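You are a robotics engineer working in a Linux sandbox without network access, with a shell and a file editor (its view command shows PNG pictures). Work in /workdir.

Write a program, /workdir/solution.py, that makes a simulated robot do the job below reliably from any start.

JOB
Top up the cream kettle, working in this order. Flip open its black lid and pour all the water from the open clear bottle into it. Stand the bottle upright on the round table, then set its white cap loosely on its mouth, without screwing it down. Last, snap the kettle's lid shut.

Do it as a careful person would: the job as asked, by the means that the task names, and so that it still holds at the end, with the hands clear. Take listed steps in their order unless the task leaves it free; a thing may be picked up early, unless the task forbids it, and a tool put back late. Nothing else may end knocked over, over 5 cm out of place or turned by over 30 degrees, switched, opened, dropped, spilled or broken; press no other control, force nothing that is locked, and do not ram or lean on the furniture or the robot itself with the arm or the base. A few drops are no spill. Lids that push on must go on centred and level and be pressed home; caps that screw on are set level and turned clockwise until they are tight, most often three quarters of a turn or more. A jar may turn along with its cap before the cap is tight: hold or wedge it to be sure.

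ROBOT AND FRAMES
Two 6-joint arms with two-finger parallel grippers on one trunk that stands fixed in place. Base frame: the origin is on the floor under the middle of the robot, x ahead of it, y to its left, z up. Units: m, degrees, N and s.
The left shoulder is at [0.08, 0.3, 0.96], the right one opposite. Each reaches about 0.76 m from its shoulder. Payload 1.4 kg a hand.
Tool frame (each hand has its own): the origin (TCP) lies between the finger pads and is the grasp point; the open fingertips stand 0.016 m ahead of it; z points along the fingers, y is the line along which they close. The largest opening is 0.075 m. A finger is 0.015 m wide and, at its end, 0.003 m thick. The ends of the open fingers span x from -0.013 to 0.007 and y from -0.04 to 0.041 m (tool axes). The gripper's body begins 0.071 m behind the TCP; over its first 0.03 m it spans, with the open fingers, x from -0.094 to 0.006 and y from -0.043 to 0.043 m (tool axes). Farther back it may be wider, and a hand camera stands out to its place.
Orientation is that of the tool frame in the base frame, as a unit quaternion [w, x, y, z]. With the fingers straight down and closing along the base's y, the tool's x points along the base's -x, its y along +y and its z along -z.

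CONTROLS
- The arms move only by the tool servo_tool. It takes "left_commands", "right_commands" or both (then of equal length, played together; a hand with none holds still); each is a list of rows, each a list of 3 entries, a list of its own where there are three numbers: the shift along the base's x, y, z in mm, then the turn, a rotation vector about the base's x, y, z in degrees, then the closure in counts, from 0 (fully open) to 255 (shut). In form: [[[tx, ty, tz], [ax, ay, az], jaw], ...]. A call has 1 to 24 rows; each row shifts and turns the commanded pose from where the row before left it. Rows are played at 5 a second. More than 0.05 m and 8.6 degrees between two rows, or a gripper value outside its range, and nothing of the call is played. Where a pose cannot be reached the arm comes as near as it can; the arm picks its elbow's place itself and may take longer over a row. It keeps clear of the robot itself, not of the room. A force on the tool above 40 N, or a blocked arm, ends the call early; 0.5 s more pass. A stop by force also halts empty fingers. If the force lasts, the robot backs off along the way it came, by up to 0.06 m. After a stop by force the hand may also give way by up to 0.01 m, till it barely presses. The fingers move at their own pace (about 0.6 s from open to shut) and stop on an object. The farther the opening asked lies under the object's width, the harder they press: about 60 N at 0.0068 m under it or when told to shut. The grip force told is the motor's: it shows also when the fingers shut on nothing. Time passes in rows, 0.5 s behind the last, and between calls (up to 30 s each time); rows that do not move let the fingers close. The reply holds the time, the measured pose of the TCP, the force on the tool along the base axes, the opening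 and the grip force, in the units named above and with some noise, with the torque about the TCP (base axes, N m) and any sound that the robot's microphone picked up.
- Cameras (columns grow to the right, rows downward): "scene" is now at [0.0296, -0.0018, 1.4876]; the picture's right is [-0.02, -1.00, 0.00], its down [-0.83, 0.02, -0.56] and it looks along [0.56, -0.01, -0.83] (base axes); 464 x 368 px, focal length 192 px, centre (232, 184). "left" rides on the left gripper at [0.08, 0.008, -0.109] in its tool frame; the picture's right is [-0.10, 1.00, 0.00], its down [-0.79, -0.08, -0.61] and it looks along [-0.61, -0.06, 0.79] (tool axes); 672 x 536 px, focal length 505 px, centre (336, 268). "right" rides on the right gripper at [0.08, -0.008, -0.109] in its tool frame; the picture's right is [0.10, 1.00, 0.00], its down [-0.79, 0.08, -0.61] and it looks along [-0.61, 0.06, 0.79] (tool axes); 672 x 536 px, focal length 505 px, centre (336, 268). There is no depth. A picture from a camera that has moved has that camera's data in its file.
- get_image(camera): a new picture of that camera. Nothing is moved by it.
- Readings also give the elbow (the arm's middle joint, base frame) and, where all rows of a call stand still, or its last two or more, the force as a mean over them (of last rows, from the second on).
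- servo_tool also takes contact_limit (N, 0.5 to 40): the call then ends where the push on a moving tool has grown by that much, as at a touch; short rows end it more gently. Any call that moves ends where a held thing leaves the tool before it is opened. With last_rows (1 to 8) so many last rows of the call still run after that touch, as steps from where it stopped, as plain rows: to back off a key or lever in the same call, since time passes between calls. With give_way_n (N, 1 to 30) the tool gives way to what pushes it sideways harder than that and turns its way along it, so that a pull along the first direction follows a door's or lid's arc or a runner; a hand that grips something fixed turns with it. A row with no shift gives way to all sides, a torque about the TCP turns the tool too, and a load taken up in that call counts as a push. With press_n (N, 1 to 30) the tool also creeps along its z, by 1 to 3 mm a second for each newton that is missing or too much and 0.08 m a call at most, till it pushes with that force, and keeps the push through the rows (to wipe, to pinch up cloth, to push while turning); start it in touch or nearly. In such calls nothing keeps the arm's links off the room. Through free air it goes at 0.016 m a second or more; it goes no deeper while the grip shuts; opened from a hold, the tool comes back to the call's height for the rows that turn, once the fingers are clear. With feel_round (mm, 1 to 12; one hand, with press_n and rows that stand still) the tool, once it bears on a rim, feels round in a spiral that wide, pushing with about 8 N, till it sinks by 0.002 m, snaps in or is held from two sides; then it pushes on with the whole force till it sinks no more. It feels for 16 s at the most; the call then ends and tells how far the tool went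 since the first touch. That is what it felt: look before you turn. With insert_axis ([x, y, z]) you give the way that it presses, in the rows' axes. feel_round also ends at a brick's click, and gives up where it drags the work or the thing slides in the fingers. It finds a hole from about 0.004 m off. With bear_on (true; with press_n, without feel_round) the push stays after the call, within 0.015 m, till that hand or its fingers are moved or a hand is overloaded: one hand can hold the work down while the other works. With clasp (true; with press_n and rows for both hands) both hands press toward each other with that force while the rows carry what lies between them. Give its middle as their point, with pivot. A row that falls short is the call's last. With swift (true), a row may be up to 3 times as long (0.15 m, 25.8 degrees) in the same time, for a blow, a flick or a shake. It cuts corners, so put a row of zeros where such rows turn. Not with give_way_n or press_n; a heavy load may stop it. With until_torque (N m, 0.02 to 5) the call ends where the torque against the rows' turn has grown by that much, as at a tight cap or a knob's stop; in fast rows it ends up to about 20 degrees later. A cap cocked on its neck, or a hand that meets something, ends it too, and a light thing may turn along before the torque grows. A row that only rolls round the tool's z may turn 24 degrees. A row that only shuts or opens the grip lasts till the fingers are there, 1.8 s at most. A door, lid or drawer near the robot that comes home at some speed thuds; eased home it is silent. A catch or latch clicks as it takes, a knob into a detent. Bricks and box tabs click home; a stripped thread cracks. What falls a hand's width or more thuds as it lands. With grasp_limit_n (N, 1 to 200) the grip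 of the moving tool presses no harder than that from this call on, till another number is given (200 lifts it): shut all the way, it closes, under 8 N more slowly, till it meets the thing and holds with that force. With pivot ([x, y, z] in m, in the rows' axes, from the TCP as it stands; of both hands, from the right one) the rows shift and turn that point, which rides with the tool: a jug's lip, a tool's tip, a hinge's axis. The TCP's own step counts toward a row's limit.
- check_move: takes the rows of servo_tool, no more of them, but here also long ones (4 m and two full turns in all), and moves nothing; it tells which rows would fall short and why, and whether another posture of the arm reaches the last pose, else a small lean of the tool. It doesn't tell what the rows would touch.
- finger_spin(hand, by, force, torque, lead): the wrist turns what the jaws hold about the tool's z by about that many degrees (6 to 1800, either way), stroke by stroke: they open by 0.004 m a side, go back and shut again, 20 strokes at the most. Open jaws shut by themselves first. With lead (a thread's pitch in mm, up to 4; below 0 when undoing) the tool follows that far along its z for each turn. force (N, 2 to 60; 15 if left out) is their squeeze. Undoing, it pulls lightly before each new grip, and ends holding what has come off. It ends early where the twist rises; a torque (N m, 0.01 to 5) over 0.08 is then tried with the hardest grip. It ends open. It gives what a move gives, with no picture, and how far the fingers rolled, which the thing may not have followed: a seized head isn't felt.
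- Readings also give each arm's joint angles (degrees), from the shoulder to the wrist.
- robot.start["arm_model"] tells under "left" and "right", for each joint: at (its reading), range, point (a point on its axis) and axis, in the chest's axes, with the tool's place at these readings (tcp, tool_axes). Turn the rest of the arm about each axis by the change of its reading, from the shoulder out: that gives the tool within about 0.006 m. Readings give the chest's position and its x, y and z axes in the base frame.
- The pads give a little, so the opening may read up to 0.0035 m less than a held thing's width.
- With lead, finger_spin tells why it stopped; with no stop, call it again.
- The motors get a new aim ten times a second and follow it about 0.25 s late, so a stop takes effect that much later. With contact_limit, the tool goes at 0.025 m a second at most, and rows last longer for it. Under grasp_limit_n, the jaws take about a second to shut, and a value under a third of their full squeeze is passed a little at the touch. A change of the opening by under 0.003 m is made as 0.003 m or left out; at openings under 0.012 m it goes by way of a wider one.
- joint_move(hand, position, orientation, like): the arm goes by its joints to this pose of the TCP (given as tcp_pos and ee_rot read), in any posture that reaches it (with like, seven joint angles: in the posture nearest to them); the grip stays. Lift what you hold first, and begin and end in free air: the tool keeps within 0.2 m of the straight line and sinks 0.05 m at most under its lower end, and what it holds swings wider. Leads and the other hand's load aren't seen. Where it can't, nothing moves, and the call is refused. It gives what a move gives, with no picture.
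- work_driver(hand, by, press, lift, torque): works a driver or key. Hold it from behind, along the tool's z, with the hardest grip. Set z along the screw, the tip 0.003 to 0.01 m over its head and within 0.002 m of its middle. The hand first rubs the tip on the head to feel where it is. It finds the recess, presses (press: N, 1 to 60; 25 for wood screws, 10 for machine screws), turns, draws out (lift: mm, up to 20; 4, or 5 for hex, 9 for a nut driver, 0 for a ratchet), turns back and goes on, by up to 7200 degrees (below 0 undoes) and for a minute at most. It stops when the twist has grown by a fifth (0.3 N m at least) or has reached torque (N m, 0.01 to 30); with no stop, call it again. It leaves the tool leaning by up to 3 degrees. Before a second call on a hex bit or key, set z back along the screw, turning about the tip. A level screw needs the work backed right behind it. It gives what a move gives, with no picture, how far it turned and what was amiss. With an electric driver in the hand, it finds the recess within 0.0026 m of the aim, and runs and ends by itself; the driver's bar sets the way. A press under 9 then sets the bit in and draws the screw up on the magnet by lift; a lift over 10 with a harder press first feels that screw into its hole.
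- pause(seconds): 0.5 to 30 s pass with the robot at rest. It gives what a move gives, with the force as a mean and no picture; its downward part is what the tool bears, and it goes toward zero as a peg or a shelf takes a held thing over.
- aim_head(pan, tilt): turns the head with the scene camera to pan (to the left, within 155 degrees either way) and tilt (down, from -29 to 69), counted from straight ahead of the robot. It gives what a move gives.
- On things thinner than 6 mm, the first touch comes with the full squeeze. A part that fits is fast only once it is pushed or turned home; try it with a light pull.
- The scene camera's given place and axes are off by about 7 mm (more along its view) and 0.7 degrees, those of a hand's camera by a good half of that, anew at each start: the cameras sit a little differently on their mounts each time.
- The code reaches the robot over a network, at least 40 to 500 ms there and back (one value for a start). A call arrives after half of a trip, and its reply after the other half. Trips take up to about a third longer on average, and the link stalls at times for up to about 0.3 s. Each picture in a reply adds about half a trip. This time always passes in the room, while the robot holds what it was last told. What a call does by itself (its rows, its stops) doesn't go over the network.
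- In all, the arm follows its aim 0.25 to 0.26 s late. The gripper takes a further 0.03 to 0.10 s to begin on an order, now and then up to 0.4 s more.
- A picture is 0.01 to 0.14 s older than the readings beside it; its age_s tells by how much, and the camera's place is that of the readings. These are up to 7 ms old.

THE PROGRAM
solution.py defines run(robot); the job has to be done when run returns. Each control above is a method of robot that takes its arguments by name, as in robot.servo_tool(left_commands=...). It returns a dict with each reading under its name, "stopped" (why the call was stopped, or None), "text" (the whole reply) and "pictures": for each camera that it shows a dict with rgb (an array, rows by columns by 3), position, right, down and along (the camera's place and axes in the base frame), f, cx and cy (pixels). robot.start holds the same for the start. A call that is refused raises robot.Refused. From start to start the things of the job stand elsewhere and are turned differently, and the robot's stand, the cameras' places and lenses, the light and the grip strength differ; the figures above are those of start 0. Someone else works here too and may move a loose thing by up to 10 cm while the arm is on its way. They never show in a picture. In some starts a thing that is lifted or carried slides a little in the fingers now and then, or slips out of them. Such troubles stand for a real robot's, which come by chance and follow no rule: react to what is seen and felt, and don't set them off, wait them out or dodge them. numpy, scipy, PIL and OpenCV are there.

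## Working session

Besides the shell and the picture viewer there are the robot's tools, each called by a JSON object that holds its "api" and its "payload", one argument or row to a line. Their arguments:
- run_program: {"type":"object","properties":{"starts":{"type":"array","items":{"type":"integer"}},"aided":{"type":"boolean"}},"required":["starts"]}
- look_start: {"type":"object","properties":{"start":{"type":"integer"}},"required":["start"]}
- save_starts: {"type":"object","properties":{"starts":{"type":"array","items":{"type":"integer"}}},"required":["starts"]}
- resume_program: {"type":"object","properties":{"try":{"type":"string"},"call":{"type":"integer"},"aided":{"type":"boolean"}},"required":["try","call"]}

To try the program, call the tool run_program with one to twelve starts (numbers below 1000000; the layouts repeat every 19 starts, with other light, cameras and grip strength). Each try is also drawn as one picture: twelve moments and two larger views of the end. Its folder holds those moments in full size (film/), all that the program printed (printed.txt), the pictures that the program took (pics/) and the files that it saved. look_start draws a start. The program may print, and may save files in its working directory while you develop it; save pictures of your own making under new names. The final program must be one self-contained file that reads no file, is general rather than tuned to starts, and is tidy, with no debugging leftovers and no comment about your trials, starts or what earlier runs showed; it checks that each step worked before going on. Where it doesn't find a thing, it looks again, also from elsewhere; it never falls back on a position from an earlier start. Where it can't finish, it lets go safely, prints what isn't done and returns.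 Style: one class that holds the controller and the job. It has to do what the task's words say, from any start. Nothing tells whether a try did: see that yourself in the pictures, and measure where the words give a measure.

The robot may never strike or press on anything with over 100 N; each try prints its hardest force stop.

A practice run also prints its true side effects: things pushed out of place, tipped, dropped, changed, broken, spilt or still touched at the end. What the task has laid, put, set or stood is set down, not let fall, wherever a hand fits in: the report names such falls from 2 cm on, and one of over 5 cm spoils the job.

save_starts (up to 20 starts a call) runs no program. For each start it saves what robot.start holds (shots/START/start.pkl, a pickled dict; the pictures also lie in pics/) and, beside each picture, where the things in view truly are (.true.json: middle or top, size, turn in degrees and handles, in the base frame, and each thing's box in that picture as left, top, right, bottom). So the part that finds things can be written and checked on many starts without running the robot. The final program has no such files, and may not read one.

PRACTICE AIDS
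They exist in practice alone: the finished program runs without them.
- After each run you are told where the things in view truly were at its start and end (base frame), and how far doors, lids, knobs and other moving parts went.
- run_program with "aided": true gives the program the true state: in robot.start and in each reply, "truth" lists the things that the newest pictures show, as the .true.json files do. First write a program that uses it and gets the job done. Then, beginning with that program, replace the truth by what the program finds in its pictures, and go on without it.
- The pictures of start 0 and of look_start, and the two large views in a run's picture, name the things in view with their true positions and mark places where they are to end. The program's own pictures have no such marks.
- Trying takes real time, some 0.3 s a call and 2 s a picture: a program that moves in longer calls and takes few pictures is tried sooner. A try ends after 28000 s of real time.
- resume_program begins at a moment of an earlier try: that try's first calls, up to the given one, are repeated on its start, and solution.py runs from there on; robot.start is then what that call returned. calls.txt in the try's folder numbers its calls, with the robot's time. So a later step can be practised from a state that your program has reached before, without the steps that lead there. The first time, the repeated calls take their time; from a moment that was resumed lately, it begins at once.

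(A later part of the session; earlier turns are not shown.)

```bash
cd /workdir; cat src/c_move.py
```

```text
    # ------------------------------------------------------------ planning and moving

    def solve(self, hand, poses):
        """The true joint angles for true tool poses, and the room that they leave."""
        q, room = inverse(hand, poses @ inv(self.mean[hand + "_slack"]))
        read = q - np.degrees(self.mean[hand + "_joints"])
        return q, np.minimum(room, np.minimum(read - LOWEST, HIGHEST - read).min(-1))

    def held(self, hand):
        return next((name for name, holder in self.holder.items() if holder == hand), None)

    def balls(self, hand, opening=None, fingertips=True):
        """The balls that fill a hand and what it holds, in its tool frame."""
        balls, name = hand_balls(self.state[hand + "_width"] if opening is None else opening, fingertips), self.held(hand)
        return np.vstack([balls, carried(name, self.mean[name])]) if name else balls

    def clearance(self, hand, q, balls, ignore=(), moved=None):
        """How near an arm comes to anything, for each of its postures."""
        poses, other = {**self.frames(), **(moved or {})}, OTHER[hand]
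        centres, radii = arm_balls(hand, q, balls)
        x, y, z = np.moveaxis(centres, -1, 0)
        gaps = [poses["table"][0, 3] + WALL - x, np.maximum.reduce([x - STAND[0], np.abs(y) - STAND[1], z - STAND[2]])]
        gaps += [distance_to(name, apply(inv(poses[name]), centres)) for name in self.known + ["knob"] * ("lid" in self.known)
                 if name not in ignore and self.holder.get(name) not in SIDE]
        return np.minimum((np.minimum.reduce(gaps) - radii).min(-1), gaps_between(
            (centres, radii), arm_balls(other, self.true_joints(other), self.balls(other))) - 0.008)

    def play(self, hand, commands, **options):
        """Play poses, given as the arm reads them, as rows."""
        for first in range(0, len(commands), 24):
            poses = np.concatenate([[self.command[hand]], commands[first:first + 24]])
            turns = np.degrees(untwist(poses[1:] @ inv(poses[:-1]))[:, 3:])
            rows = [[shift.tolist(), spin.tolist(), self.jaw[hand]]
                    for shift, spin in zip(1000 * np.diff(poses[:, :3, 3], axis=0), turns)]
            before = self.read[hand]
            self.note(self.robot.servo_tool(**{hand + "_commands": rows}, **options))
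            distance, angle = apart(before, self.read[hand])
            self.loosen(hand, np.exp(-distance / 0.15 - angle / 40))
            self.command[hand] = self.read[hand] if self.state["stopped"] else poses[-1]
            self.heard += str(self.state.get("heard") or "")
            if self.state["stopped"]:
                raise Failure(f"the {hand} hand was stopped ({self.state['stopped']})")

    def lag(self, hand, q):
        """How far the true joint angles are expected to lie from the commanded ones."""
        return np.degrees(self.mean[hand + "_joints"]) + self.trim[hand] + self.load[hand] * COMPLIANCE * levers(hand, q)

    def posture(self, hand):
        """The true joint angles that the arm has been told to take."""
        q = inverse(hand, self.command[hand])[0]
        return q + self.lag(hand, q)

    def shortfall(self, hand):
        """How far the joints lie from where they were expected."""
        return inverse(hand, self.read[hand])[0] + np.degrees(self.mean[hand + "_joints"]) - self.posture(hand)

    def weigh(self, hand):
        """Update the weight in a hand from how far its arm sags."""
        arms = levers(hand, self.joints(hand))
        self.load[hand] = np.clip(self.load[hand] + arms @ self.shortfall(hand) / (arms @ (COMPLIANCE * arms)), -1, 6)
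        return self.load[hand]

    def follow(self, hand, path, step=0.035, degrees=7.0, **options):
        """Move through true joint angles, starting and ending gently."""
        path = np.vstack([inverse(hand, self.command[hand])[0], path - self.lag(hand, path - self.lag(hand, path))])
        poses = forward(hand, path)
        distance, angle = apart(poses[:-1], poses[1:])
        effort = np.r_[0, np.cumsum(np.maximum(distance / step, angle / degrees) + 1e-6)]
        count = int(effort[-1] + 3)
        speeds = np.minimum(np.minimum(np.arange(count), np.arange(count)[::-1]) / 3 + 1 / 3, 1)
        marks = effort[-1] * np.cumsum(speeds) / speeds.sum()
        self.play(hand, forward(hand, np.array([np.interp(marks, effort, joint) for joint in path.T]).T), **options)

    def sweep(self, hand, poses, step=0.01, degrees=4.0, **options):
        """Move the tool straight from one true pose to the next."""
        poses = [forward(hand, self.posture(hand)) @ self.mean[hand + "_slack"], *poses]
        path, room = self.solve(hand, np.concatenate([between(a, b) for a, b in zip(poses, poses[1:])]))
        if room.min() < min(0, room[0] - 1):
            raise Failure("a move is out of reach")
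        self.follow(hand, path, step, degrees, **options)

    def settle(self, hand, goal, within=0.002, tries=3):
        """Make up for the friction of the joints until the tool is at a true pose."""
        for _ in range(tries):
            distance, angle = apart(self.pose(hand), goal)
            if distance < within and angle < 1:
                break
            self.trim[hand] = np.clip(self.trim[hand] + 0.8 * self.shortfall(hand), -3, 3)
            self.sweep(hand, [goal])

    def grip(self, hand, opening, force=200):
        self.jaw[hand] = int(round(255 * (1 - opening / OPENING)))
        self.play(hand, [self.command[hand]] * 2, grasp_limit_n=force)
        return self.state[hand + "_width"]

    def stretch(self, hand, a, b, upright):
        """Postures from a to b, and the room that they leave."""
        if upright:
            return self.solve(hand, between(*forward(hand, [a, b]) @ self.mean[hand + "_slack"], 0.015, 5))
        count = int(np.abs(b - a).max() / 2.5) + 2
        return a + (b - a) * np.linspace(0, 1, count)[1:, None], np.full(count - 1, 99.0)

    def route(self, hand, goal):
        """A clear path to the joint angles; what the hand holds stays upright."""
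        start, balls, upright = self.posture(hand), self.balls(hand), self.held(hand) is not None
        gaps = self.clearance(hand, np.array([start, goal]), balls)
        ends, random = forward(hand, [start, goal]), np.random.default_rng(0)

        def clear(a, b, wanted):
            path, room = self.stretch(hand, a, b, upright)
            if room.min() < 1:
                return None
            distance, angle = apart(forward(hand, path)[:, None], ends)
            needed = np.minimum((gaps - 0.004 + 0.15 * distance + 0.0003 * angle).min(-1), wanted)
            return path if (self.clearance(hand, path, balls) > needed).all() else None

        for wanted in (0.04, 0.025, 0.015):
            path = clear(start, goal, wanted)
            if path is not None:
                return path
            share, size = random.uniform(size=(2, 1500))
            vias = between(*ends, 0.005, 2)
            vias = vias[(share * len(vias)).astype(int)]
            shifts = (random.normal(size=(1500, 3)) * 0.12 + [-0.03, 0, 0.1]) * size[:, None]
            if not upright:
                vias = vias @ turn(Y, random.normal(size=1500) * 30 * size)
            vias = frame(vias[:, :3, 3] + shifts, (turn(Z, random.normal(size=1500) * 30 * size) @ vias)[:, :3, :3])
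            vias, room = self.solve(hand, vias)
            vias = vias[room > 5][:400]
            vias = vias[self.clearance(hand, vias, balls) > wanted]
            vias = vias[np.argsort(norm(vias - start, axis=1) + norm(goal - vias, axis=1))]
            firsts, lasts = [], []
            for via in vias[np.unique(np.geomspace(1, len(vias), 40).astype(int)) - 1] if len(vias) else []:
                first, last = clear(start, via, wanted), clear(via, goal, wanted)
                if first is not None and last is not None:
                    return np.vstack([first, last])
                firsts += [first] * (first is not None)
                lasts += [(via, last)] * (last is not None)
            for first, (via, last) in product(firsts[:6], lasts[:6]):
                middle = clear(first[-1], via, wanted)
                if middle is not None:
                    return np.vstack([first, middle, last])
        raise Failure(f"the {hand} hand has no clear way")

    def travel(self, hand, goal):
        path = self.route(hand, self.solve(hand, goal)[0])
        self.trim[hand] = np.zeros(6)
        self.follow(hand, path, *((0.022, 5) if self.held(hand) else (0.04, 7.5)))

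    def park(self, hand):
        if np.abs(self.posture(hand) - PARKED[hand]).max() > 6:
            self.travel(hand, forward(hand, PARKED[hand]))

    def viewpoints(self, hand, point, distance, name=None):
        """Clear tool poses from which the hand's camera sees a point, the handiest first."""
        yaw, pitch, away, row = grid(range(-60, 61, 12), range(35, 90, 8), (1, 1.25, 1.6), (130, 190))
        tools = tool_pose(np.zeros(3), bearing(point - arm_base(hand)) + yaw, pitch)
        cameras = tools @ self.given[hand] @ self.mean[hand + "_mount"]
        sight = unit(cameras[:, :3, 2] + cameras[:, :3, 1] * (row[:, None] - 268) / 505)
        eyes = point - sight * distance * away[:, None]
        tools[:, :3, 3] = eyes - cameras[:, :3, 3]
        q, room = self.solve(hand, tools)
        cost = (np.abs(q - self.posture(hand)).max(1) / 200 + np.abs(pitch - 67) / 60 + 2 * (away - 1)
                + np.maximum(0.23 - eyes[:, 0], 0) * 30)
        usable = np.flatnonzero(room > 8)
        usable = usable[self.clearance(hand, q[usable], self.balls(hand)) > 0.04]
        rays = point - sight[usable, None] * distance * np.linspace(0.15, 1, 15)[:, None]
        for other in self.standing():
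            if other != name:
                cost[usable] += 2 * (distance_to(other, apply(inv(self.pose(other)), rays)) < 0.03).any(1)
        if len(usable):
            other = OTHER[hand]
            arm = arm_balls(other, self.true_joints(other), hand_balls(OPENING))
            cost[usable] += 2 * np.clip(1 - gaps_between((rays[:, 2:], np.zeros(13)), arm) / 0.03, 0, 1)
        return tools[usable[np.argsort(cost[usable])]]

    def look_at(self, hand, name, point, distance, choice=0, radius=0.13):
        """Look at a point with a hand's camera; tells whether the thing was seen."""
        places = self.viewpoints(hand, point, distance, name)
        if not len(places):
            return False
        self.travel(hand, places[min(choice, len(places) - 1)])
        return self.look(hand, name, radius).get(name, 0) > FOUND[name] - 0.05

    def inspect(self, hand, name, height, distance):
        """Look at a thing with a hand's camera, from other places if it doesn't show."""
        for attempt in range(3):
            point = apply(self.pose(name), height * Z)
            if self.look_at(hand, name, point, distance * (1 + 0.2 * attempt), 12 * attempt):
                return
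        raise Failure(f"the {name} is not to be seen")

    def approach(self, name, plan, steps):
        """Close in on a plan's grasp, looking from each of the distances on the way."""
        hand, grasp = plan.hand, plan.poses[1]
        for back in [*steps, 0]:
            distance, angle = apart(plan.base, self.pose(name))
            if distance > 0.02 or angle > 10:
                raise Failure(f"the {name} has been moved")
            goal = self.pose(name) @ grasp @ frame(-back * Z)
            if back == steps[0]:
                self.travel(hand, goal)
            else:
                self.sweep(hand, [goal], 0.01)
                self.settle(hand, goal, *((0.003, 1) if back else (0.002, 3)))
            if back and not set(parts(name)) & set(self.look(hand, name)):
                raise Failure(f"the {name} is not in front of the hand")
```

```bash
cd /workdir; cat src/d_job.py
```

```text
    # ------------------------------------------------------------ finding the things

    def survey(self):
        """Lift the hands out of the view, then find the table and the things on it."""
        if not self.known:
            for hand in SIDE:
                self.match(self.picture(hand), [hand])
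                self.sweep(hand, [tool_pose(self.pose(hand)[:3, 3] + [-0.03, 0.04 * SIDE[hand], 0.1], 0, 80)], 0.04, 7)
                self.follow(hand, self.stretch(hand, self.posture(hand), PARKED[hand], False)[0])
        for pan, tilt in ((0, 50), (-15, 42), (15, 58)):
            self.note(self.robot.aim_head(pan=pan, tilt=tilt))
            view, self.known, scores = self.picture("scene"), [], []
            for name in FOUND:
                score, place = self.search(view, name, (0.6, 0, 0) if name == "table" else self.mean["table"][:3, 3], 0.3)
                self.stand(name, place, 15)
                scores.append(score / FOUND[name])
            self.put("lid", np.eye(4), [0] * 6)
            if min(scores[:3]) > 0.8:
                self.match(view, self.known)
                return self.find(self.standing())
        raise Failure("the table with the kettle and the bottle is not to be seen")

    def find(self, names):
        """Make sure of standing things with the hands' cameras, searching the whole table if need be."""
        corners = self.pose("table")[:3, 3] + np.insert(arc(0, 0.17, 210, 510, 6), 2, 0, 1)
        for name in names:
            for attempt, corner in enumerate([None, None, *corners]):
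                point = apply(self.pose(name), EXTENT[name][0]) if corner is None else corner
                hand = min((hand for hand in SIDE if not self.held(hand)), key=lambda hand: norm(point - arm_base(hand)))
                if not self.held(OTHER[hand]):
                    self.park(OTHER[hand])
                if self.look_at(hand, name, point, 0.34, 12 * (attempt == 1), 2 * TABLE_RADIUS):
                    break
            else:
                raise Failure(f"the {name} is not to be found")

    # ------------------------------------------------------------ the lid

    def ranked(self, hand, poses, base, merit, gap, strict=True):
        """Plans (poses in a base frame, postures, merit) for those ways that the arm can go, the best first."""
        q, room = self.solve(hand, poses)
        usable = np.flatnonzero(room.min(1) > (3 if strict else -6))
        if not len(usable):
            return []
        gaps = gap(q[usable])
        merit = merit[usable] + np.minimum(room[usable].min(1) / 15, 1) + 2 * np.minimum(gaps, 1)
        return [SimpleNamespace(hand=hand, base=base, poses=inv(base) @ poses[usable[i]], q=q[usable[i]], merit=merit[i],
                                row=usable[i])
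                for i in np.argsort(-merit) if gaps[i] > 0.3 or not strict]

    def knob_plans(self, hand, last, pivots):
        """Ways to pinch the knob and turn with the lid up to an angle."""
        kettle = self.pose("kettle")
        knob, share = apply(kettle, KNOB), np.linspace(0, 1, int(last / 12) + 2)
        yaw, pitch, pivot = grid(range(-72, 73, 6), range(8, 60, 6), pivots)
        lids = kettle @ lid_turn(last * share)
        pinches = tool_pose(knob, bearing(knob - arm_base(hand)) + yaw[:, None],
                            np.maximum(pitch[:, None] + pivot[:, None] * share, 6)) @ frame((0.001, 0, -0.007))
        poses = lids @ inv(kettle) @ pinches
        away = frame(0.015 * lids[-1, :3, 2]) @ poses[:, -1:] @ frame(-0.06 * Z)
        poses = np.concatenate([poses[:, :1] @ frame(-0.06 * Z), poses, away], 1)
        lids, balls = lids[[0, *range(len(share)), -1]], hand_balls(0.05)
        return self.ranked(
            hand, poses, kettle, -np.abs(pitch - 26) / 100 - np.abs(pivot) / 60 - np.abs(yaw) / 500,
            lambda q: self.clearance(hand, q, balls[balls[:, 2] < -0.03], ["knob"], {"lid": lids}).min(1) / 0.015)

    def push_plans(self, hand, angles, points, backs, clear):
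        """Ways to keep the shut fingertips at points that ride with the lid; the first poses touch nothing."""
        kettle, balls = self.pose("kettle"), hand_balls(0)
        yaw, pitch, roll, which = grid(range(-60, 61, 10), (5, 15, 25, 40), range(-90, 91, 45), range(len(points)))
        lids = kettle @ lid_turn(np.array(angles))
        tips = (lids @ frame(points[which.astype(int)]))[..., :3, 3]
        poses = tool_pose(tips, bearing(kettle[:3, 3] - arm_base(hand)) + yaw[:, None], pitch[:, None], roll[:, None])
        moved = {"lid": lids, "knob": lids}

        def gap(q):
            return np.minimum.reduce([self.clearance(hand, q, balls, ["lid", "knob"]).min(1) / 0.012,
                                      self.clearance(hand, q, balls[balls[:, 2] < -0.045], (), moved).min(1) / 0.012,
                                      self.clearance(hand, q, balls, (), moved)[:, :clear].min(1) / 0.007])

        return self.ranked(hand, poses @ frame(-(0.016 + np.array(backs))[:, None] * Z), kettle,
                           -np.abs(roll) / 900 - np.abs(yaw) / 500 - np.abs(points[which.astype(int), 0, 1]) * 5, gap)

    def plan_opening(self):
        """One hand turns the lid all the way if it can; else it lifts the lid for the other to push."""
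        alone = [plan for hand in SIDE for plan in self.knob_plans(hand, LID_OPEN + 8, (0, 15, 30, 45, 60))[:1]]
        options = [(plan.merit + 0.3, plan, None) for plan in alone]
        for hand, lift in product(SIDE, (35, 45)) if all(option[0] < 2.8 for option in options) else ():
            points = np.array([[(-0.015, y, LID_PLUG - under) for under in (0.015, 0.015, 0.009, 0.005, 0.003, 0.009)]
                               for y in (0, -0.02, 0.02)])
            pushes = self.push_plans(OTHER[hand], (lift, lift, 57, 70, LID_OPEN + 6, LID_OPEN), points,
                                     (0.06, 0, 0, 0, 0, 0.06), 2)[:100]
            for plan in self.knob_plans(hand, lift, (0,))[:30] if pushes else ():
                balls = arm_balls(OTHER[hand], np.array([push.q[:2] for push in pushes]), hand_balls(0))
                gaps = np.minimum(*[gaps_between(balls, arm_balls(hand, q, hand_balls(0.05))).min(1) for q in plan.q[-2:]])
                options += [(plan.merit + push.merit + 2 * min(gap / 0.03, 1) - 5, plan, push)
                            for push, gap in zip(pushes, gaps) if gap > 0.012]
        if not options:
            raise Failure("the lid is out of reach")
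        return max(options, key=lambda option: option[0])[1:]

    def lid_is_open(self, hand):
        """Look whether the lid is open or shut, and keep the angle that fits the picture."""
        for attempt in range(3):
            self.known.remove("lid")
            try:
                self.doubt("kettle", (2, 2, 0, 0, 0, 1))
                seen = self.look_at(hand, "kettle", apply(self.pose("kettle"), 0.18 * Z), 0.33, 12 * attempt)
            finally:
                self.known.append("lid")
        raise Failure("the lid is not to be seen")

    def open_lid(self):
        plan, push = self.plan_opening()
        hand = plan.hand
        if push:
            self.park(hand)
            self.inspect(push.hand, "kettle", 0.12, 0.34)
        self.park(OTHER[hand])
        self.inspect(hand, "kettle", 0.12, 0.34)
        self.approach("kettle", plan, (0.07, 0.03))
        kettle = self.pose("kettle")
        if not 0.017 < self.grip(hand, 0, 20) < 0.028:
            raise Failure("the knob is not between the fingers")
        self.sweep(hand, kettle @ plan.poses[2:-1])
        if push:
            self.put("lid", turn(Y, plan.angle), [0] * 6)
            self.settle(hand, kettle @ plan.poses[-2], 0.003, 2)
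            self.grip(push.hand, 0)
            self.travel(push.hand, kettle @ push.poses[0])
            self.settle(push.hand, kettle @ push.poses[0], 0.003, 1)
            self.sweep(push.hand, kettle @ push.poses[1:2])
            self.settle(push.hand, kettle @ push.poses[1], 0.003, 1)
        self.grip(hand, 0.05)
        self.sweep(hand, kettle @ plan.poses[-1:], 0.015)
        if push:
            self.park(hand)
            self.sweep(push.hand, kettle @ push.poses[2:-1], 0.008)
            self.sweep(push.hand, kettle @ push.poses[-1:], 0.015)
            self.grip(push.hand, OPENING)
        self.put("lid", turn(Y, LID_OPEN), [0] * 6)
        self.grip(hand, OPENING)
        if not self.lid_is_open((push or plan).hand):
            raise Failure("the lid has not stayed open")

    def shut_lid(self):
        top = LID_DOME[-1, 1]
        points = np.array([[(x, y, top + above) for above in (0.025, 0.004, 0.002, 0.004, 0.05)]
                           for x, y in ((-0.025, -0.025), (-0.025, 0.025), (-0.012, -0.04), (-0.012, 0.04))])
        for hand in SIDE:
            self.park(hand)
        plan = best([plan for hand in SIDE for plan in self.push_plans(
            hand, (LID_OPEN, LID_OPEN, 68, 52, 52), points, (0, 0, 0, 0, 0.03), 1)[:1]], "the open lid is out of reach")
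        hand = plan.hand
        self.inspect(hand, "kettle", 0.17, 0.33)
        kettle = self.pose("kettle")
        self.grip(hand, 0)
        self.travel(hand, kettle @ plan.poses[0])
        self.settle(hand, kettle @ plan.poses[0], 0.003, 1)
        self.heard = ""
        self.sweep(hand, kettle @ plan.poses[1:], 0.008)
        self.grip(hand, OPENING)
        if self.lid_is_open(hand):
            raise Failure("the lid is still open")

    # ------------------------------------------------------------ the bottle

    def pour_plan(self, hand, grasp):
        """The best way to tip the bottle, held at a grasp in its frame, with its lip over the kettle's mouth."""
        kettle, random = self.pose("kettle"), np.random.default_rng(0)
        balls = np.vstack([hand_balls(2 * BOTTLE_RADIUS), carried("bottle", inv(grasp))])
        low, high = np.array([(-80, 80), (-140, 140), (-60, 60), (-60, 60), (-0.018, 0.018), (0, 0.03), (114, 126)]).T
        tries, share = random.uniform(low, high, (3000, 7)), np.array([0, 0, 0.2, 0.65, 0.85, 1])
        for spread in (0.1, 0.06, 0.04, 0.02, 0):
            yaw, spin, swing, roll, aside, rise, last = tries.T[..., None]
            tilts = POUR[:, 0] + (last - POUR[-1, 0]) * [0, 0, 0, 0, 0.5, 1]
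            lips = np.stack(np.broadcast_arrays(-POUR[:, 1], aside * share, KETTLE_RIM + POUR[:, 2] + rise * share), -1)
            heading = bearing(kettle[:3, 3] - arm_base(hand)) + yaw - spin + swing * share
            bottles = (frame(kettle[:3, 3]) @ turn(Z, heading) @ frame(lips) @ turn(Y, tilts)
                       @ frame((-MOUTH_RADIUS, 0, -BOTTLE_HEIGHT)) @ turn(Z, spin + roll * share - bearing(grasp[:3, 2])))
            cost = (swing / 130) ** 2 + (roll / 130) ** 2 + (aside / 0.035) ** 2 + (rise / 0.07) ** 2 + ((126 - last) / 22) ** 2
            plans = self.ranked(hand, bottles @ grasp, kettle, -cost[:, 0],
                                lambda q: self.clearance(hand, q, balls, ["bottle"]).min(1) / 0.018, spread < 0.05)
            if not plans:
                return None
            best = tries[[plan.row for plan in plans[:12]]]
            tries = np.repeat(best, 300 // len(best), 0)
            tries = np.vstack([best, np.clip(tries + random.normal(size=tries.shape) * spread * (high - low), low, high)])
        plans[0].par=best[0]
        return plans[0]

    def grasp_plans(self, hand, name, place, grasp, ignore=()):
        """Ways to reach a grasp on a round thing at a place, from behind and from above."""
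        yaw, balls = np.arange(-75.0, 76, 5), hand_balls(OPENING)
        heading = bearing(place[:3, 3] - arm_base(hand)) + yaw - bearing(grasp[:3, 2])
        grasps = frame(place[:3, 3]) @ turn(Z, heading) @ grasp
        poses = np.stack([grasps @ frame(-0.09 * Z), grasps, frame(0.05 * Z) @ grasps], 1)

        def gap(q):
            return np.minimum(self.clearance(hand, q, balls, [name, "table", *ignore]),
                              self.clearance(hand, q, balls[balls[:, 2] < -0.035], [name, *ignore])).min(1) / 0.02

        return self.ranked(hand, poses, place, -(yaw / 90) ** 2, gap)

    def take(self, hand, name, force, width):
        """Shut the fingers on a round thing, which centres it between them; then it rides with the hand."""
        if abs(self.grip(hand, 0, force) - width + 0.001) > 0.005:
            raise Failure(f"the {name} is not between the fingers")
        hold = inv(self.pose(hand)) @ self.pose(name)
        self.holder[name] = hand
        self.put(name, frame(hold[:3, 3] * [1, 0, 1]) @ turn(Y, bearing(hold[[2, 0], 2])), (2, 1, 2, 0.7, 1.5, 0))

    def carry_pose(self, name, place, height=0.0):
        """The pose of the tool that puts a held thing at a height over a place."""
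        return frame(height * Z) @ place @ inv(self.mean[name])

    def lower(self, name, place):
        """Let a held thing down on a place until it sinks no more, and take the pressure off again."""
        hand, stalls = self.holder[name], 0
        for height in np.arange(0.004, -0.04, -0.004):
            before = self.read[hand][2, 3]
            self.sweep(hand, [self.carry_pose(name, place, height)])
            stalls = stalls + 1 if before - self.read[hand][2, 3] < 0.001 else 0
            if stalls > 1 and height < -0.006:
                self.sweep(hand, [self.pose(hand)])
                return
        raise Failure(f"the {name} finds no support")

    def let_go(self, name):
        """Open the fingers and back away from a thing that has been set down."""
        hand, pose = self.holder[name], self.pose(name)
        self.grip(hand, OPENING)
        self.holder[name], self.load[hand] = None, 0.0
        self.stand(name, pose, 4)
        self.sweep(hand, [frame(0.01 * Z) @ self.pose(hand) @ frame(-0.075 * Z)], 0.012)

    def cap_plans(self, mouth):
        """Pairs of ways to pick the cap up and to set it on a mouth, the best first."""
        pairs = []
        for hand, pitch in product(SIDE, (50, 58, 66, 74)):
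            grasp = tool_pose(0.0015 * Z, 0, pitch) @ frame(-CAP_PINCH)
            for pick in self.grasp_plans(hand, "cap", self.pose("cap"), grasp)[:1]:
                for put in self.grasp_plans(hand, "cap", mouth, grasp, ["bottle"])[:1]:
                    pairs.append((pick.merit + put.merit - abs(pitch - 66) / 60, pick))
        return sorted(pairs, key=lambda pair: -pair[0])

    def free_spot(self):
        """A place on the table for the held bottle that leaves room for what is still to do."""
        hand, centre = self.holder["bottle"], self.pose("table")[:3, 3]
        spots = grid(*[np.arange(-0.18, 0.19, 0.03)] * 2, [0]).T
        spots = centre + spots[norm(spots, axis=1) < 0.185]
        kettle = distance_to("kettle", apply(inv(self.pose("kettle")), spots + 0.08 * Z))
        cap = norm(spots - self.pose("cap")[:3, 3], axis=1)
        reach = sum(np.abs(norm((spots - arm_base(side))[:, :2], axis=1) - 0.5) for side in (hand, "left", "right"))
        merit = 2 * np.minimum(kettle / 0.16, 1) + 2 * np.minimum(cap / 0.15, 1) - 2 * reach
        options = []
        for i in [i for i in np.argsort(-merit) if kettle[i] > 0.07 and cap[i] > 0.09][:24:2]:
            for plan in self.grasp_plans(hand, "bottle", frame(spots[i]), inv(self.mean["bottle"]))[:1]:
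                capping = self.cap_plans(frame(spots[i] + BOTTLE_HEIGHT * Z))
                options.append((merit[i] + plan.merit + (capping[0][0] if capping else 0),
                                frame(spots[i]) @ plan.poses[1] @ self.mean["bottle"]))
        if not options:
            raise Failure("there is no free place for the bottle")
        return max(options, key=lambda option: option[0])[1]

    def stand_bottle(self):
        hand, place = self.holder["bottle"], self.free_spot()
        self.travel(hand, self.carry_pose("bottle", place, 0.05))
        self.settle(hand, self.carry_pose("bottle", place, 0.03), 0.004, 1)
        self.sweep(hand, [self.carry_pose("bottle", place, 0.008)])
        self.lower("bottle", place)
        self.let_go("bottle")
```

```bash
cd /workdir; cat dev/hooks.py; cat dev/build.py; cat dev/x7.py; ls dev/x*.py
```

```text
# ======== dev hooks
import pickle, time, os
np.set_printoptions(precision=3, suppress=True, linewidth=160)
def truth_of(tr):
    T={t['name']:t for t in tr};o={}
    if 'second bistro table top' in T: o['table']=frame(T['second bistro table top']['top'])
    if 'kettle lid' in T and 'kettle' in T:
        l=T['kettle lid'];o['kettle']=frame(l['pivot'][:2]+[.72])@turn(Z,T['kettle']['yaw'])@frame(-HINGE*X)
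    for k,n in (('bottle','berry squeeze bottle'),('cap','berry squeeze bottle cap')):
        if n in T:o[k]=frame(T[n]['centre'][:2]+[T[n]['foot_top_z'][0]])
    return o
class Spy:
    def __init__(s,robot): s.robot=robot;s.start=robot.start;s.Refused=robot.Refused;s.n=0;s.truth={};s.pic=None;s.take(robot.start);s.log=open('trace.txt','w')
    def take(s,r):
        for t in r.get('truth') or []: s.truth[t['name']]=t
    def __getattr__(s,k):
        def f(**kw):
            r=getattr(s.robot,k)(**kw);s.n+=1;s.take(r)
            if k=='get_image': s.pic=r['pictures'][kw['camera']];s.say(f"#{s.n} pic {kw['camera']}")
            else:
                h='left' if 'left_commands' in kw or kw.get('hand')=='left' else 'right';rows=kw.get(h+'_commands',[])
                extra=[l for l in r['text'].split('\n') if not any(w in l for w in ('_tcp_pos','_ee_rot','_ft_','_width','_grip_force','_joint','_elbow','chest','head pan','clock','joints allow','truth','mean force'))]
                s.say(f"#{s.n} t{r['clock']:.1f} {k} {h} n{len(rows)} p{np.array(r[h+'_tcp_pos'])} F{np.array(r[h+'_ft_force'])} T{np.array(r[h+'_ft_torque'])} w{r[h+'_width']} g{r[h+'_grip_force']} {r['stopped'] or ''} {r.get('heard','')} {' / '.join(extra)[:300]}")
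            return r
        return f
    def say(s,*a): print(*a,file=s.log,flush=True)
class Dev(KettleJob):
    def __init__(s,robot,resume=None):
        if resume: s.robot=Spy(robot);s.restore('/workdir/runs/'+resume+'.pkl')
        else: super().__init__(Spy(robot))
    def say(s,*a): s.robot.say(*a)
    def dump(s): return pickle.loads(pickle.dumps({k:v for k,v in s.__dict__.items() if k not in('robot','snaps')}))
    def mark(s,tag):
        d=s.dump();d['n']=s.robot.n;d['truth']=s.robot.truth;pickle.dump(d,open(f'state_{tag}.pkl','wb'));s.say('==',tag,'after call',s.robot.n)
    def restore(s,path):
        d=pickle.load(open(path,'rb'));s.robot.n=d.pop('n');s.robot.truth.update(d.pop('truth',{}));s.load={h:0. for h in SIDE};s.trim={h:np.zeros(6) for h in SIDE};s.__dict__.update(d)
    def picture(s,camera):
        v=super().picture(camera);s.view=None;s.snap=None
        pickle.dump((s.dump(),camera,s.robot.pic,list(s.robot.truth.values())),open(f'snap_{s.robot.n:03d}.pkl','wb'))
        s.robot.view=v;return v
    def draw(s):
        v=s.robot.view;m=s.marks(v,s.frames(),s.known);k=2 if v.camera=='scene' else 1
        im=cv2.resize(np.array(s.robot.pic['rgb'],np.uint8),None,fx=k,fy=k,interpolation=cv2.INTER_CUBIC)
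        for u,d in zip(m.pixels,m.dark): cv2.circle(im,tuple(int(round((x+.5)*k-.5)) for x in u),1,(255,0,0) if d else (0,0,255),-1)
        cv2.imwrite(f'ov_{s.robot.n:03d}_{v.camera}.jpg',im[...,::-1])
    def look(s,camera,*a,**k):
        b=s.frames();r=super().look(camera,*a,**k);P=s.frames();tr=truth_of(s.robot.truth.values())
        s.say('   look',camera,a,' '.join(f'{n}:{x:.2f}' for n,x in r.items()),'| jump',*[f'{n} {apart(b[n],P[n])[0]*1000:.1f}/{apart(b[n],P[n])[1]:.1f}' for n in [camera]*(camera in SIDE)+s.known if apart(b[n],P[n])[0]>.001],'| err',*[f'{n}{((P[n][:3,3]-tr[n][:3,3])*1000).round()}' for n in s.known if n in tr and n!='table'],f'lid {s.lid_angle():.1f}',s.robot.truth.get('kettle lid',{}).get('now',''))
        s.draw();return r
    def off(s,hand,goal,tag=''):
        s.say('   off',tag,untwist(inv(goal)@s.pose(hand))*[1000,1000,1000,57.3,57.3,57.3],'base',(s.pose(hand)[:3,3]-goal[:3,3])*1000)
    def plan_opening(s):
        t=time.time();r=super().plan_opening();s.say('   plan',[(p.hand,round(p.merit,2),p.q[1].round(),p.q[-2].round()) for p in r if p],'%.1fs'%(time.time()-t));return r
    def settle(s,hand,goal,*a,**k):
        s.off(hand,goal,'before');super().settle(hand,goal,*a,**k);s.off(hand,goal,'after')
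    def fix(s):
        tr=truth_of(s.robot.truth.values())
        for n in ('bottle','cap'):
            if n in tr and norm(s.mean[n][:3,3]-tr[n][:3,3])>.03: s.say('FIX',n);s.stand(n,tr[n],10)
import sys,glob
src=''.join(open(f).read() for f in sorted(glob.glob('/workdir/src/[a-d]_*.py')))
if len(sys.argv)>1: src+=open('/workdir/dev/hooks.py').read()+open(sys.argv[1]).read()
else: src+='\n\ndef run(robot):\n    KettleJob(robot).run()\n'
open('/workdir/solution.py','w').write(src);compile(src,'solution.py','exec')

def run(robot):
    j=Dev(robot,'011_start5/state_back');h='right'
    j.put('bottle',frame([.098,0,.0174])@turn(Y,-100),(3,1,3,1,3,0));j.say(j.mean['bottle'])
    t=time.time();place=j.free_spot();j.say('spot',place[:3,3],time.time()-t)
    j.travel(h,j.carry_pose('bottle',place,.05));j.inspect('left','bottle',.09,.3);j.say(j.mean['bottle']);j.park('left')
    j.stand_bottle();j.look(h,'bottle');j.mark('stood')
    m=j.pose('bottle')@frame(BOTTLE_HEIGHT*Z);pick=j.cap_plans(m)[0][1];j.say('pick',pick.hand,pick.merit,pick.q)
    if pick.hand!=h: j.park(h)
    h=pick.hand
    j.inspect(h,'cap',.01,.25)
    j.approach(h,'cap',pick.poses[1],(.08,.035))
    j.look(h,'cap')
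    j.take(h,'cap',10,2*CAP_RADIUS);j.look(h,'cap')
    j.sweep(h,[frame(.05*Z)@j.pose(h)]);j.look(h,'cap');j.say(j.mean['cap'])
    put=j.grasp_plans(h,'cap',m,inv(j.mean['cap']),['bottle'])[0];spin=put.poses[1]@j.mean['cap']
    def mouth(): return frame(j.pose('bottle')[:3,3]+BOTTLE_HEIGHT*Z)@turn(Z,bearing((m@spin)[:2,0]))
    j.travel(h,j.carry_pose('cap',mouth(),.05));j.look(h,'bottle')
    for z in (.025,.012,.012):
        j.sweep(h,[j.carry_pose('cap',mouth(),z)]);j.settle(h,j.carry_pose('cap',mouth(),z),.001,2);j.look(h,'bottle')
    j.mark('above')
    j.lower('cap',mouth());j.look(h);j.say('rel',inv(mouth())@j.pose('cap'));j.inspect(OTHER[h],'bottle',.15,.22)
    j.grip(h,OPENING);j.picture(h);j.draw();j.picture(OTHER[h]);j.draw()
    j.sweep(h,[frame(0.02 * Z) @ j.pose(h) @ frame(-0.06 * Z)]);j.picture(h);j.draw()
    j.say([t for t in j.robot.truth.values() if 'bottle' in t['name']])
dev/x1.py
dev/x2.py
dev/x3.py
dev/x4.py
dev/x5.py
dev/x6.py
dev/x7.py
```

```bash
cd /workdir; cat runs/011_start5/trace.txt | cut -c1-260; ls runs/011_start5
```

```text
#27 t49.0 servo_tool right n9 p[ 0.414 -0.218  0.95 ] F[ 4.1 -0.7  3. ] T[-0.05  0.11  0.02] w0.0751 g0.0   
#28 pic right
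   look right ('bottle',) table:0.65 kettle:0.91 bottle:0.69 | jump right 8.6/2.6 | err kettle[-5.  1.  0.] bottle[-7.  2.  0.] cap[-2.  1.  0.] lid 82.2 82.0
side 1.9220340038686696 [[ 40.228  32.776 140.767 -67.884 -49.961  12.105]
 [ 35.764  41.518 134.371 -71.507 -45.649  10.382]
 [ 31.36   45.671 126.834 -69.126 -41.374   8.926]
 [ 31.36   35.005 128.037 -59.663 -41.374   8.926]]
#29 t53.0 servo_tool right n12 p[ 0.448 -0.117  0.846] F[ 0.3  0.1 -1.4] T[ 0.07 -0.06 -0.02] w0.0751 g0.1   
#30 pic right
   look right ('bottle',) bottle:0.63 | jump right 6.6/1.1 table 1.5/0.0 kettle 1.1/0.2 lid 1.6/0.2 bottle 2.2/0.0 cap 1.8/0.0 | err kettle[-4.  2.  0.] bottle[-5.  3.  0.] cap[-1.  1.  0.] lid 82.3 82.0
#31 t55.2 servo_tool right n6 p[ 0.481 -0.127  0.844] F[-3.3 -1.2  3. ] T[ 0.03  0.01 -0.07] w0.0751 g0.1   
   off before [-2.777 -0.609 -2.198 -0.016 -0.35   0.593] base [-1.766 -0.284  3.116]
#32 t56.2 servo_tool right n2 p[ 0.484 -0.126  0.842] F[-2.3 -1.6  2.4] T[ 0.01 -0.05 -0.04] w0.0751 g0.0   
   off after [-1.076  0.618  0.819  0.173 -0.056  0.263] base [1.091 0.422 0.917]
#33 pic right
   look right ('bottle',) bottle:0.64 | jump | err kettle[-5.  1.  0.] bottle[-5.  2.  0.] cap[-1.  1.  0.] lid 82.3 82.0
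#34 t59.0 servo_tool right n9 p[ 0.532 -0.135  0.834] F[-3.9 -1.8  3. ] T[ 0.1  -0.06 -0.03] w0.0751 g0.0   
   off before [-2.835  1.558  0.543  0.248 -0.105  0.405] base [1.3   1.339 2.698]
#35 t60.0 servo_tool right n2 p[ 0.531 -0.136  0.83 ] F[-0.7  0.4  2.1] T[0.02 0.04 0.  ] w0.0751 g0.1   
   off after [ 1.298  0.063  0.758  0.061  0.045 -0.505] base [ 0.524 -0.035 -1.41 ]
#36 t61.8 servo_tool right n2 p[ 0.532 -0.136  0.83 ] F[-0.7 -0.5  1.7] T[ 0.01 -0.03 -0.02] w0.0612 g21.3   
#37 pic right
   look right ('bottle',) bottle:0.44 | jump right 1.0/0.1 bottle 2.4/1.8 | err kettle[-5.  1.  0.] bottle[-6.  5. -1.] cap[-1.  1.  0.] lid 82.3 82.0
#38 t64.4 servo_tool right n8 p[ 0.524 -0.141  0.855] F[ 2.2  2.  -6.3] T[ 0.08 -0.13 -0.03] w0.0612 g20.8   
#39 pic right
   look right ('bottle',) bottle:0.44 | jump right 2.5/0.3 bottle 2.4/0.4 | err kettle[-5.  1.  0.] bottle[-13.  -0.   5.] cap[-1.  1.  0.] lid 82.3 82.0
== lift after call 39
grasp [[ 0.164  0.128 -0.978 -0.002]
 [ 0.059 -0.991 -0.12  -0.001]
 [-0.985 -0.038 -0.17   0.098]
 [ 0.     0.     0.     1.   ]]
pour 2.118873976004492 [[ 54.645  34.492 112.817 -47.514 -12.864   0.214]
 [ 46.385  33.163  91.624  -4.708   5.111  25.545]
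 [ 41.937  37.608  80.506   7.902  17.993  33.073]
 [ 34.84   51.119  57.671  26.103  45.2    52.442]
 [ 31.827  58.92   43.961  30.454  59.995  71.474]
 [ 29.873  60.644  48.271   7.474  70.092 106.252]]
#40 t69.2 servo_tool right n18 p[0.417 0.138 0.899] F[-3.6 -4.9 -2.6] T[ 0.19 -0.08  0.01] w0.0612 g21.1   
#41 pic right
   look right ('kettle',)  | jump right 1.8/0.2 bottle 1.9/0.2 | err kettle[-5.  1.  0.] bottle[-9. -2. 10.] cap[-1.  1.  0.] lid 82.3 82.0
#42 pic right
   look right ('bottle',)  | jump | err kettle[-5.  1.  0.] bottle[-9. -2. 10.] cap[-1.  1.  0.] lid 82.3 82.0
== over after call 42
#43 t74.3 servo_tool right n16 p[0.433 0.139 0.915] F[-8.5 -6.7 -3. ] T[ 0.05 -0.25 -0.04] w0.0612 g21.2   
#44 t76.9 pause right n0 p[0.433 0.139 0.916] F[-3.4 -3.7 -3.3] T[ 0.03 -0.15  0.01] w0.0612 g21.3   
   off  [ 28.687 -17.359   2.1     2.01    4.302  -1.614] base [ -7.856 -12.904 -30.008]
tilt 36.52522245120936 [('berry squeeze bottle', 35, [0.427, 0.129, 0.894])]
#45 pic right
#46 t78.9 servo_tool right n6 p[0.437 0.141 0.921] F[-5.9 -4.8 -4.7] T[ 0.07 -0.19  0.01] w0.0612 g20.5   
#47 t81.5 pause right n0 p[0.437 0.141 0.921] F[-4.6 -3.4 -3.6] T[ 0.04 -0.22  0.  ] w0.0612 g20.4   
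   off  [ 24.775 -18.064   3.597   2.504   3.25   -1.44 ] base [ -7.455 -11.219 -27.778]
tilt 43.18669103734356 [('berry squeeze bottle', 42, [0.43, 0.13, 0.901])]
#48 pic right
#49 t83.5 servo_tool right n6 p[0.442 0.141 0.925] F[-5.3 -5.7 -4.3] T[ 0.   -0.25 -0.05] w0.0612 g21.0   
#50 t86.1 pause right n0 p[0.442 0.141 0.925] F[-5.1 -4.6 -3. ] T[ 0.05 -0.21 -0.05] w0.0612 g20.7   
   off  [ 20.773 -20.821   4.783   2.771   2.764  -1.052] base [ -5.774 -11.169 -27.015]
tilt 50.50898500082161 [('berry squeeze bottle', 49, [0.434, 0.13, 0.908])]
#51 pic right
#52 t88.3 servo_tool right n7 p[0.446 0.142 0.933] F[-8.  -4.5 -3.2] T[ 0.04 -0.24 -0.05] w0.0612 g20.5   
#53 t90.9 pause right n0 p[0.446 0.142 0.933] F[-6.3 -3.5 -3.7] T[-0.03 -0.28 -0.04] w0.0612 g20.7   
   off  [ 13.849 -23.574   5.766   3.009   1.696  -0.758] base [ -3.339 -10.235 -25.785]
tilt 61.57019950258063 [('berry squeeze bottle', 60, [0.437, 0.132, 0.919])]
#54 pic right
#55 t93.2 servo_tool right n7 p[0.45  0.144 0.941] F[-9.2 -5.9 -4.9] T[ 0.01 -0.24 -0.11] w0.0612 g20.7   
#56 t95.7 pause right n0 p[0.45  0.144 0.941] F[-7.8 -4.  -3.8] T[ 0.02 -0.24 -0.05] w0.0612 g20.7   
   off  [  6.934 -24.339   6.068   3.057   0.58   -0.974] base [ -1.27   -8.632 -24.519]
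tilt 72.3543271122236 [('berry squeeze bottle', 71, [0.441, 0.134, 0.93])]
#57 pic right
#58 t97.9 servo_tool right n7 p[0.453 0.147 0.95 ] F[-5.2 -2.3 -2.8] T[-0.09 -0.12 -0.07] w0.0612 g20.6   
#59 t100.5 pause right n0 p[0.453 0.147 0.95 ] F[-6.6 -3.1 -3.2] T[-0.11 -0.18 -0.02] w0.0609 g20.3   
   off  [  0.551 -21.443   6.01    2.664  -0.186  -0.552] base [  0.331  -5.465 -21.593]
tilt 83.99719666380413 [('berry squeeze bottle', 82, [0.444, 0.137, 0.943])]
#60 pic right
#61 t102.7 servo_tool right n7 p[0.458 0.149 0.98 ] F[-7.1 -4.7 -2.6] T[-0.04 -0.13 -0.06] w0.0609 g22.4   
#62 t105.5 pause right n0 p[0.459 0.15  0.983] F[-7.2 -2.9 -1.7] T[-0.05 -0.11 -0.06] w0.0609 g20.7   
   off  [-2.37  -8.519  1.716  0.672 -0.167 -1.586] base [ 1.119 -2.121 -8.682]
tilt 94.67238646693733 [('berry squeeze bottle', 93, [0.451, 0.139, 0.979])]
#63 pic right
#64 t108.2 servo_tool right n7 p[0.464 0.15  1.008] F[-7.7 -4.6 -2.2] T[ 0.   -0.04 -0.06] w0.0605 g22.9   
#65 t110.9 pause right n0 p[0.464 0.15  1.008] F[-7.1 -3.3 -1.6] T[-0.05 -0.05 -0.06] w0.0605 g22.8   
   off  [-1.625 -3.863  0.214  0.25  -0.288 -1.248] base [ 0.358 -1.19  -4.008]
tilt 106.22190657089729 [('berry squeeze bottle', 105, [0.457, 0.14, 1.006])]
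#66 pic right
#67 t113.0 servo_tool right n7 p[0.474 0.149 1.024] F[-7.9 -3.  -0.3] T[-0.02 -0.16 -0.04] w0.0605 g22.4   
#68 t115.6 pause right n0 p[0.474 0.149 1.025] F[-5.2 -1.7 -0.9] T[-0.02 -0.08 -0.02] w0.0605 g22.8   
   off  [-1.487 -2.414  0.021 -0.03  -0.164 -1.744] base [ 0.161 -0.666 -2.751]
tilt 117.10256666634993 [('berry squeeze bottle', 115, [0.469, 0.138, 1.025])]
#69 pic right
#70 t117.8 servo_tool right n7 p[0.485 0.148 1.034] F[3.5 3.1 0.1] T[-0.03 -0.03 -0.02] w0.0605 g21.6   
#71 t120.4 pause right n0 p[0.485 0.148 1.034] F[2.2 1.7 0.3] T[-0.02 -0.01 -0.02] w0.0605 g22.3   
   off  [-7.871 -6.867  0.905 -0.05  -0.169 -0.671] base [  1.522  -0.335 -10.368]
tilt 129.33013298394113 [('berry squeeze bottle', 128, [0.483, 0.137, 1.034])]
#72 pic right
#73 pic scene
== poured after call 73
#74 t126.2 servo_tool right n24 p[0.424 0.149 0.929] F[ 0.4 -0.1  2.1] T[-0.02  0.08  0.04] w0.0602 g22.5   
#75 pic right
   look right ('bottle',) kettle:0.51 lid:0.65 | jump right 5.4/0.4 table 1.0/0.0 lid 3.1/0.8 bottle 5.6/0.4 cap 1.0/0.0 | err kettle[-5.  0.  0.] bottle[-2.  2.  4.] cap[-2. -0.  0.] lid 81.5 81.8
#76 pic scene
   look scene () table:0.85 kettle:0.91 lid:0.49 | jump | err kettle[-6.  1.  0.] bottle[-3.  2.  4.] cap[-2.  0.  0.] lid 81.6 81.8
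== back after call 76
calls.txt
film
film.png
ov_028_right.jpg
ov_030_right.jpg
ov_033_right.jpg
ov_037_right.jpg
ov_039_right.jpg
ov_041_right.jpg
ov_042_right.jpg
ov_045_right.jpg
ov_048_right.jpg
ov_051_right.jpg
ov_054_right.jpg
ov_057_right.jpg
ov_060_right.jpg
ov_063_right.jpg
ov_066_right.jpg
ov_069_right.jpg
ov_072_right.jpg
ov_073_scene.jpg
ov_075_right.jpg
ov_076_scene.jpg
pics
printed.txt
snap_028.pkl
snap_030.pkl
snap_033.pkl
snap_037.pkl
snap_039.pkl
snap_041.pkl
snap_042.pkl
snap_045.pkl
snap_048.pkl
snap_051.pkl
snap_054.pkl
snap_057.pkl
snap_060.pkl
snap_063.pkl
snap_066.pkl
snap_069.pkl
snap_072.pkl
snap_073.pkl
snap_075.pkl
snap_076.pkl
solution.py
state_back.pkl
state_lift.pkl
state_over.pkl
state_poured.pkl
trace.txt
```

```bash
cd /workdir; cat runs/010_start5/trace.txt | cut -c1-260; cat dev/x4.py
```

```text
#1 t2.1 servo_tool left n5 p[0.367 0.339 0.98 ] F[-1.4 -0.8 -3.1] T[ 0.02 -0.06  0.04] w0.0751 g0.1   
#2 t3.9 servo_tool left n6 p[0.361 0.38  1.09 ] F[-0.4 -0.1 -3.8] T[ 0.03 -0.08 -0.02] w0.0751 g0.1   
#3 t5.5 servo_tool right n5 p[ 0.368 -0.339  0.979] F[ 2.7 -0.7 -0.7] T[-0.03  0.02  0.01] w0.0751 g0.1   
#4 t7.3 servo_tool right n6 p[ 0.361 -0.38   1.09 ] F[ 2.5 -0.7  1.8] T[0.04 0.03 0.08] w0.0751 g0.0   
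#5 pic scene
FIX cap
   plan [('left', np.float64(2.99), array([-23.,  15., 118., -17.,   7.,  -4.]), array([  8.,  33., 116., -55., -52., -88.]))] 0.1s
#6 t12.0 servo_tool left n9 p[0.417 0.214 0.986] F[-0.5  0.7  0.6] T[0.06 0.05 0.09] w0.0751 g0.0   
#7 pic left
   look left ('kettle',) table:0.63 bottle:0.84 kettle:0.69 lid:0.69 | jump left 5.8/2.4 table 3.3/0.0 kettle 3.7/0.7 lid 3.7/0.7 bottle 2.9/0.0 | err kettle[-4.  1.  0.] bottle[-7.  2.  0.] cap[-0. -0.  0.] lid 0.0 -0.0
   plan [('left', np.float64(3.0), array([-21.,  16., 117., -17.,  -0.,   0.]), array([  8.,  37., 115., -66., -53., -92.]))] 0.1s
#8 t15.5 servo_tool left n8 p[0.48  0.14  0.974] F[ 4.7 -0.4  0.9] T[ 0.1   0.08 -0.06] w0.0751 g0.1   
#9 pic left
   look left ('kettle',) lid:0.55 | jump left 3.1/0.4 | err kettle[-5.  0.  0.] bottle[-7.  2.  0.] cap[0. 0. 0.] lid 0.0 -0.0
#10 t17.7 servo_tool left n6 p[0.51  0.128 0.958] F[-5.   2.  -0.3] T[ 0.    0.06 -0.01] w0.0751 g0.0   
   off before [ 4.196  0.576 -2.916  0.44   0.549 -0.199] base [-3.972  2.109 -2.494]
#11 t18.9 servo_tool left n3 p[0.516 0.126 0.963] F[-2.9  2.3 -0.2] T[-0.06  0.05 -0.02] w0.0751 g0.0   
   off after [-3.592  0.213  0.846 -0.238 -0.138  0.026] base [ 2.261 -0.622  2.858]
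#12 pic left
   look left ('kettle',) lid:0.62 | jump | err kettle[-5.  0.  0.] bottle[-7.  2.  0.] cap[0. 0. 0.] lid 0.0 -0.0
#13 t21.1 servo_tool left n6 p[0.54  0.117 0.949] F[-4.1  1.3  0. ] T[-0.03  0.09  0.  ] w0.0751 g0.1   
   off before [-2.006  0.038 -0.357 -0.339  0.198  0.128] base [ 0.536 -0.161  1.96 ]
#14 t22.1 servo_tool left n2 p[0.542 0.116 0.951] F[-1.1  1.   2. ] T[ 0.05  0.07 -0.01] w0.0751 g0.1   
#15 t23.1 servo_tool left n2 p[0.541 0.116 0.948] F[-0.2 -0.8  1.7] T[0.09 0.06 0.02] w0.0751 g0.0   
#16 t24.1 servo_tool left n2 p[0.54  0.116 0.948] F[0.5 0.  1. ] T[-0.04 -0.01  0.01] w0.0751 g0.0   
   off after [-1.618 -0.585  0.863  0.06  -0.43   0.069] base [ 1.184 -1.071  1.076]
#17 t28.5 servo_tool left n2 p[0.541 0.118 0.948] F[ 0.4 -1.9  2.1] T[0.08 0.14 0.1 ] w0.0231 g16.6   
#18 t33.9 servo_tool left n24 p[0.564 0.209 0.997] F[-4.2 -2.9  2.1] T[ 0.08 -0.12  0.06] w0.0231 g16.4   
#19 t34.7 servo_tool left n1 p[0.564 0.209 0.997] F[-3.4 -2.5  2.1] T[ 0.02 -0.12  0.02] w0.0228 g16.1   
#20 t35.9 servo_tool left n2 p[0.565 0.214 0.995] F[-3.4 -1.   2.4] T[ 0.07 -0.1   0.01] w0.05 g0.1   
#21 t37.9 servo_tool left n7 p[0.529 0.27  0.983] F[ 3.7  0.5 -1.2] T[0.01 0.03 0.01] w0.05 g0.0   
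#22 t39.1 servo_tool left n2 p[0.529 0.27  0.983] F[ 2.7  0.1 -2.4] T[ 0.    0.05 -0.01] w0.0748 g0.1   
#23 t43.0 servo_tool left n16 p[0.42  0.175 1.039] F[ 1.8 -1.2  0.2] T[-0.05 -0.08  0.08] w0.0748 g0.0   
#24 pic left
   look left ('kettle',) table:0.40 bottle:0.72 kettle:0.79 | jump | err kettle[-5.  0.  0.] bottle[-7.  2.  0.] cap[-0. -0.  0.] lid 82.0 82.0
#25 t46.4 servo_tool left n8 p[0.366 0.379 1.092] F[ 3.3 -1.2  0. ] T[ 0.08 -0.08  0.03] w0.0748 g0.0   
#26 pic scene
   look scene () table:0.85 kettle:0.76 lid:0.48 bottle:0.65 cap:0.38 | jump cap 2.7/0.0 | err kettle[-5.  0.  0.] bottle[-7.  2.  0.] cap[-3.  0.  0.] lid 82.2 82.0
== open after call 26
#27 t50.1 servo_tool left n9 p[0.426 0.206 1.023] F[-4.7  1.9 -3. ] T[0.03 0.   0.04] w0.0748 g0.0   
#28 pic left
   look left ('kettle',) table:0.42 bottle:0.71 kettle:0.77 | jump left 1.4/0.1 | err kettle[-5.  0.  0.] bottle[-7.  2.  0.] cap[-3.  0.  0.] lid 82.2 82.0
#29 t52.8 servo_tool left n2 p[0.428 0.204 1.023] F[-1.5  0.7 -1.2] T[0.07 0.   0.03] w0.0 g43.4   
#30 t54.9 servo_tool left n7 p[0.536 0.219 1.015] F[-4.7  0.8 -1.2] T[0.06 0.08 0.03] w0.0 g42.7   
   off before [ 7.616 -0.37   2.397 -0.224  1.153  0.05 ] base [-3.009  0.665 -7.375]
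#31 t56.1 servo_tool left n3 p[0.54  0.218 1.021] F[-3.7  0.5 -2.3] T[ 0.08 -0.01  0.02] w0.0 g42.9   
   off after [ 0.368 -0.316  1.508  0.053 -0.082  0.001] base [ 0.762 -0.603 -1.251]
#32 t60.5 servo_tool left n19 p[0.513 0.195 1.05 ] F[ 0.2 -0.7 -2.6] T[-0.01 -0.02  0.03] w0.0 g43.5  click heard: click
#33 t61.9 servo_tool left n2 p[0.512 0.196 1.053] F[-1.3 -0.1 -2. ] T[-0.03 -0.06  0.05] w0.0751 g0.0   
#34 t63.8 servo_tool left n6 p[0.418 0.174 1.049] F[-7.   3.2 -4.8] T[-0.05 -0.08 -0.05] w0.0751 g0.0   
#35 pic left
   look left ('kettle',) table:0.35 bottle:0.72 kettle:0.76 lid:0.54 | jump | err kettle[-5. -0.  0.] bottle[-7.  1.  0.] cap[-3.  0.  0.] lid 0.0 -0.0

def run(robot):
    j=Dev(robot);j.survey();j.fix()
    h=j.open_lid();j.doubt('lid',[0,0,0,0,3,0]);j.inspect(h,'kettle',.19,.33);j.park(h);j.look('scene');j.mark('open')
    if j.robot.truth['kettle lid']['now']>60:
        h=j.shut_lid();j.grip(h,OPENING);j.inspect(h,'kettle',.19,.33)
```

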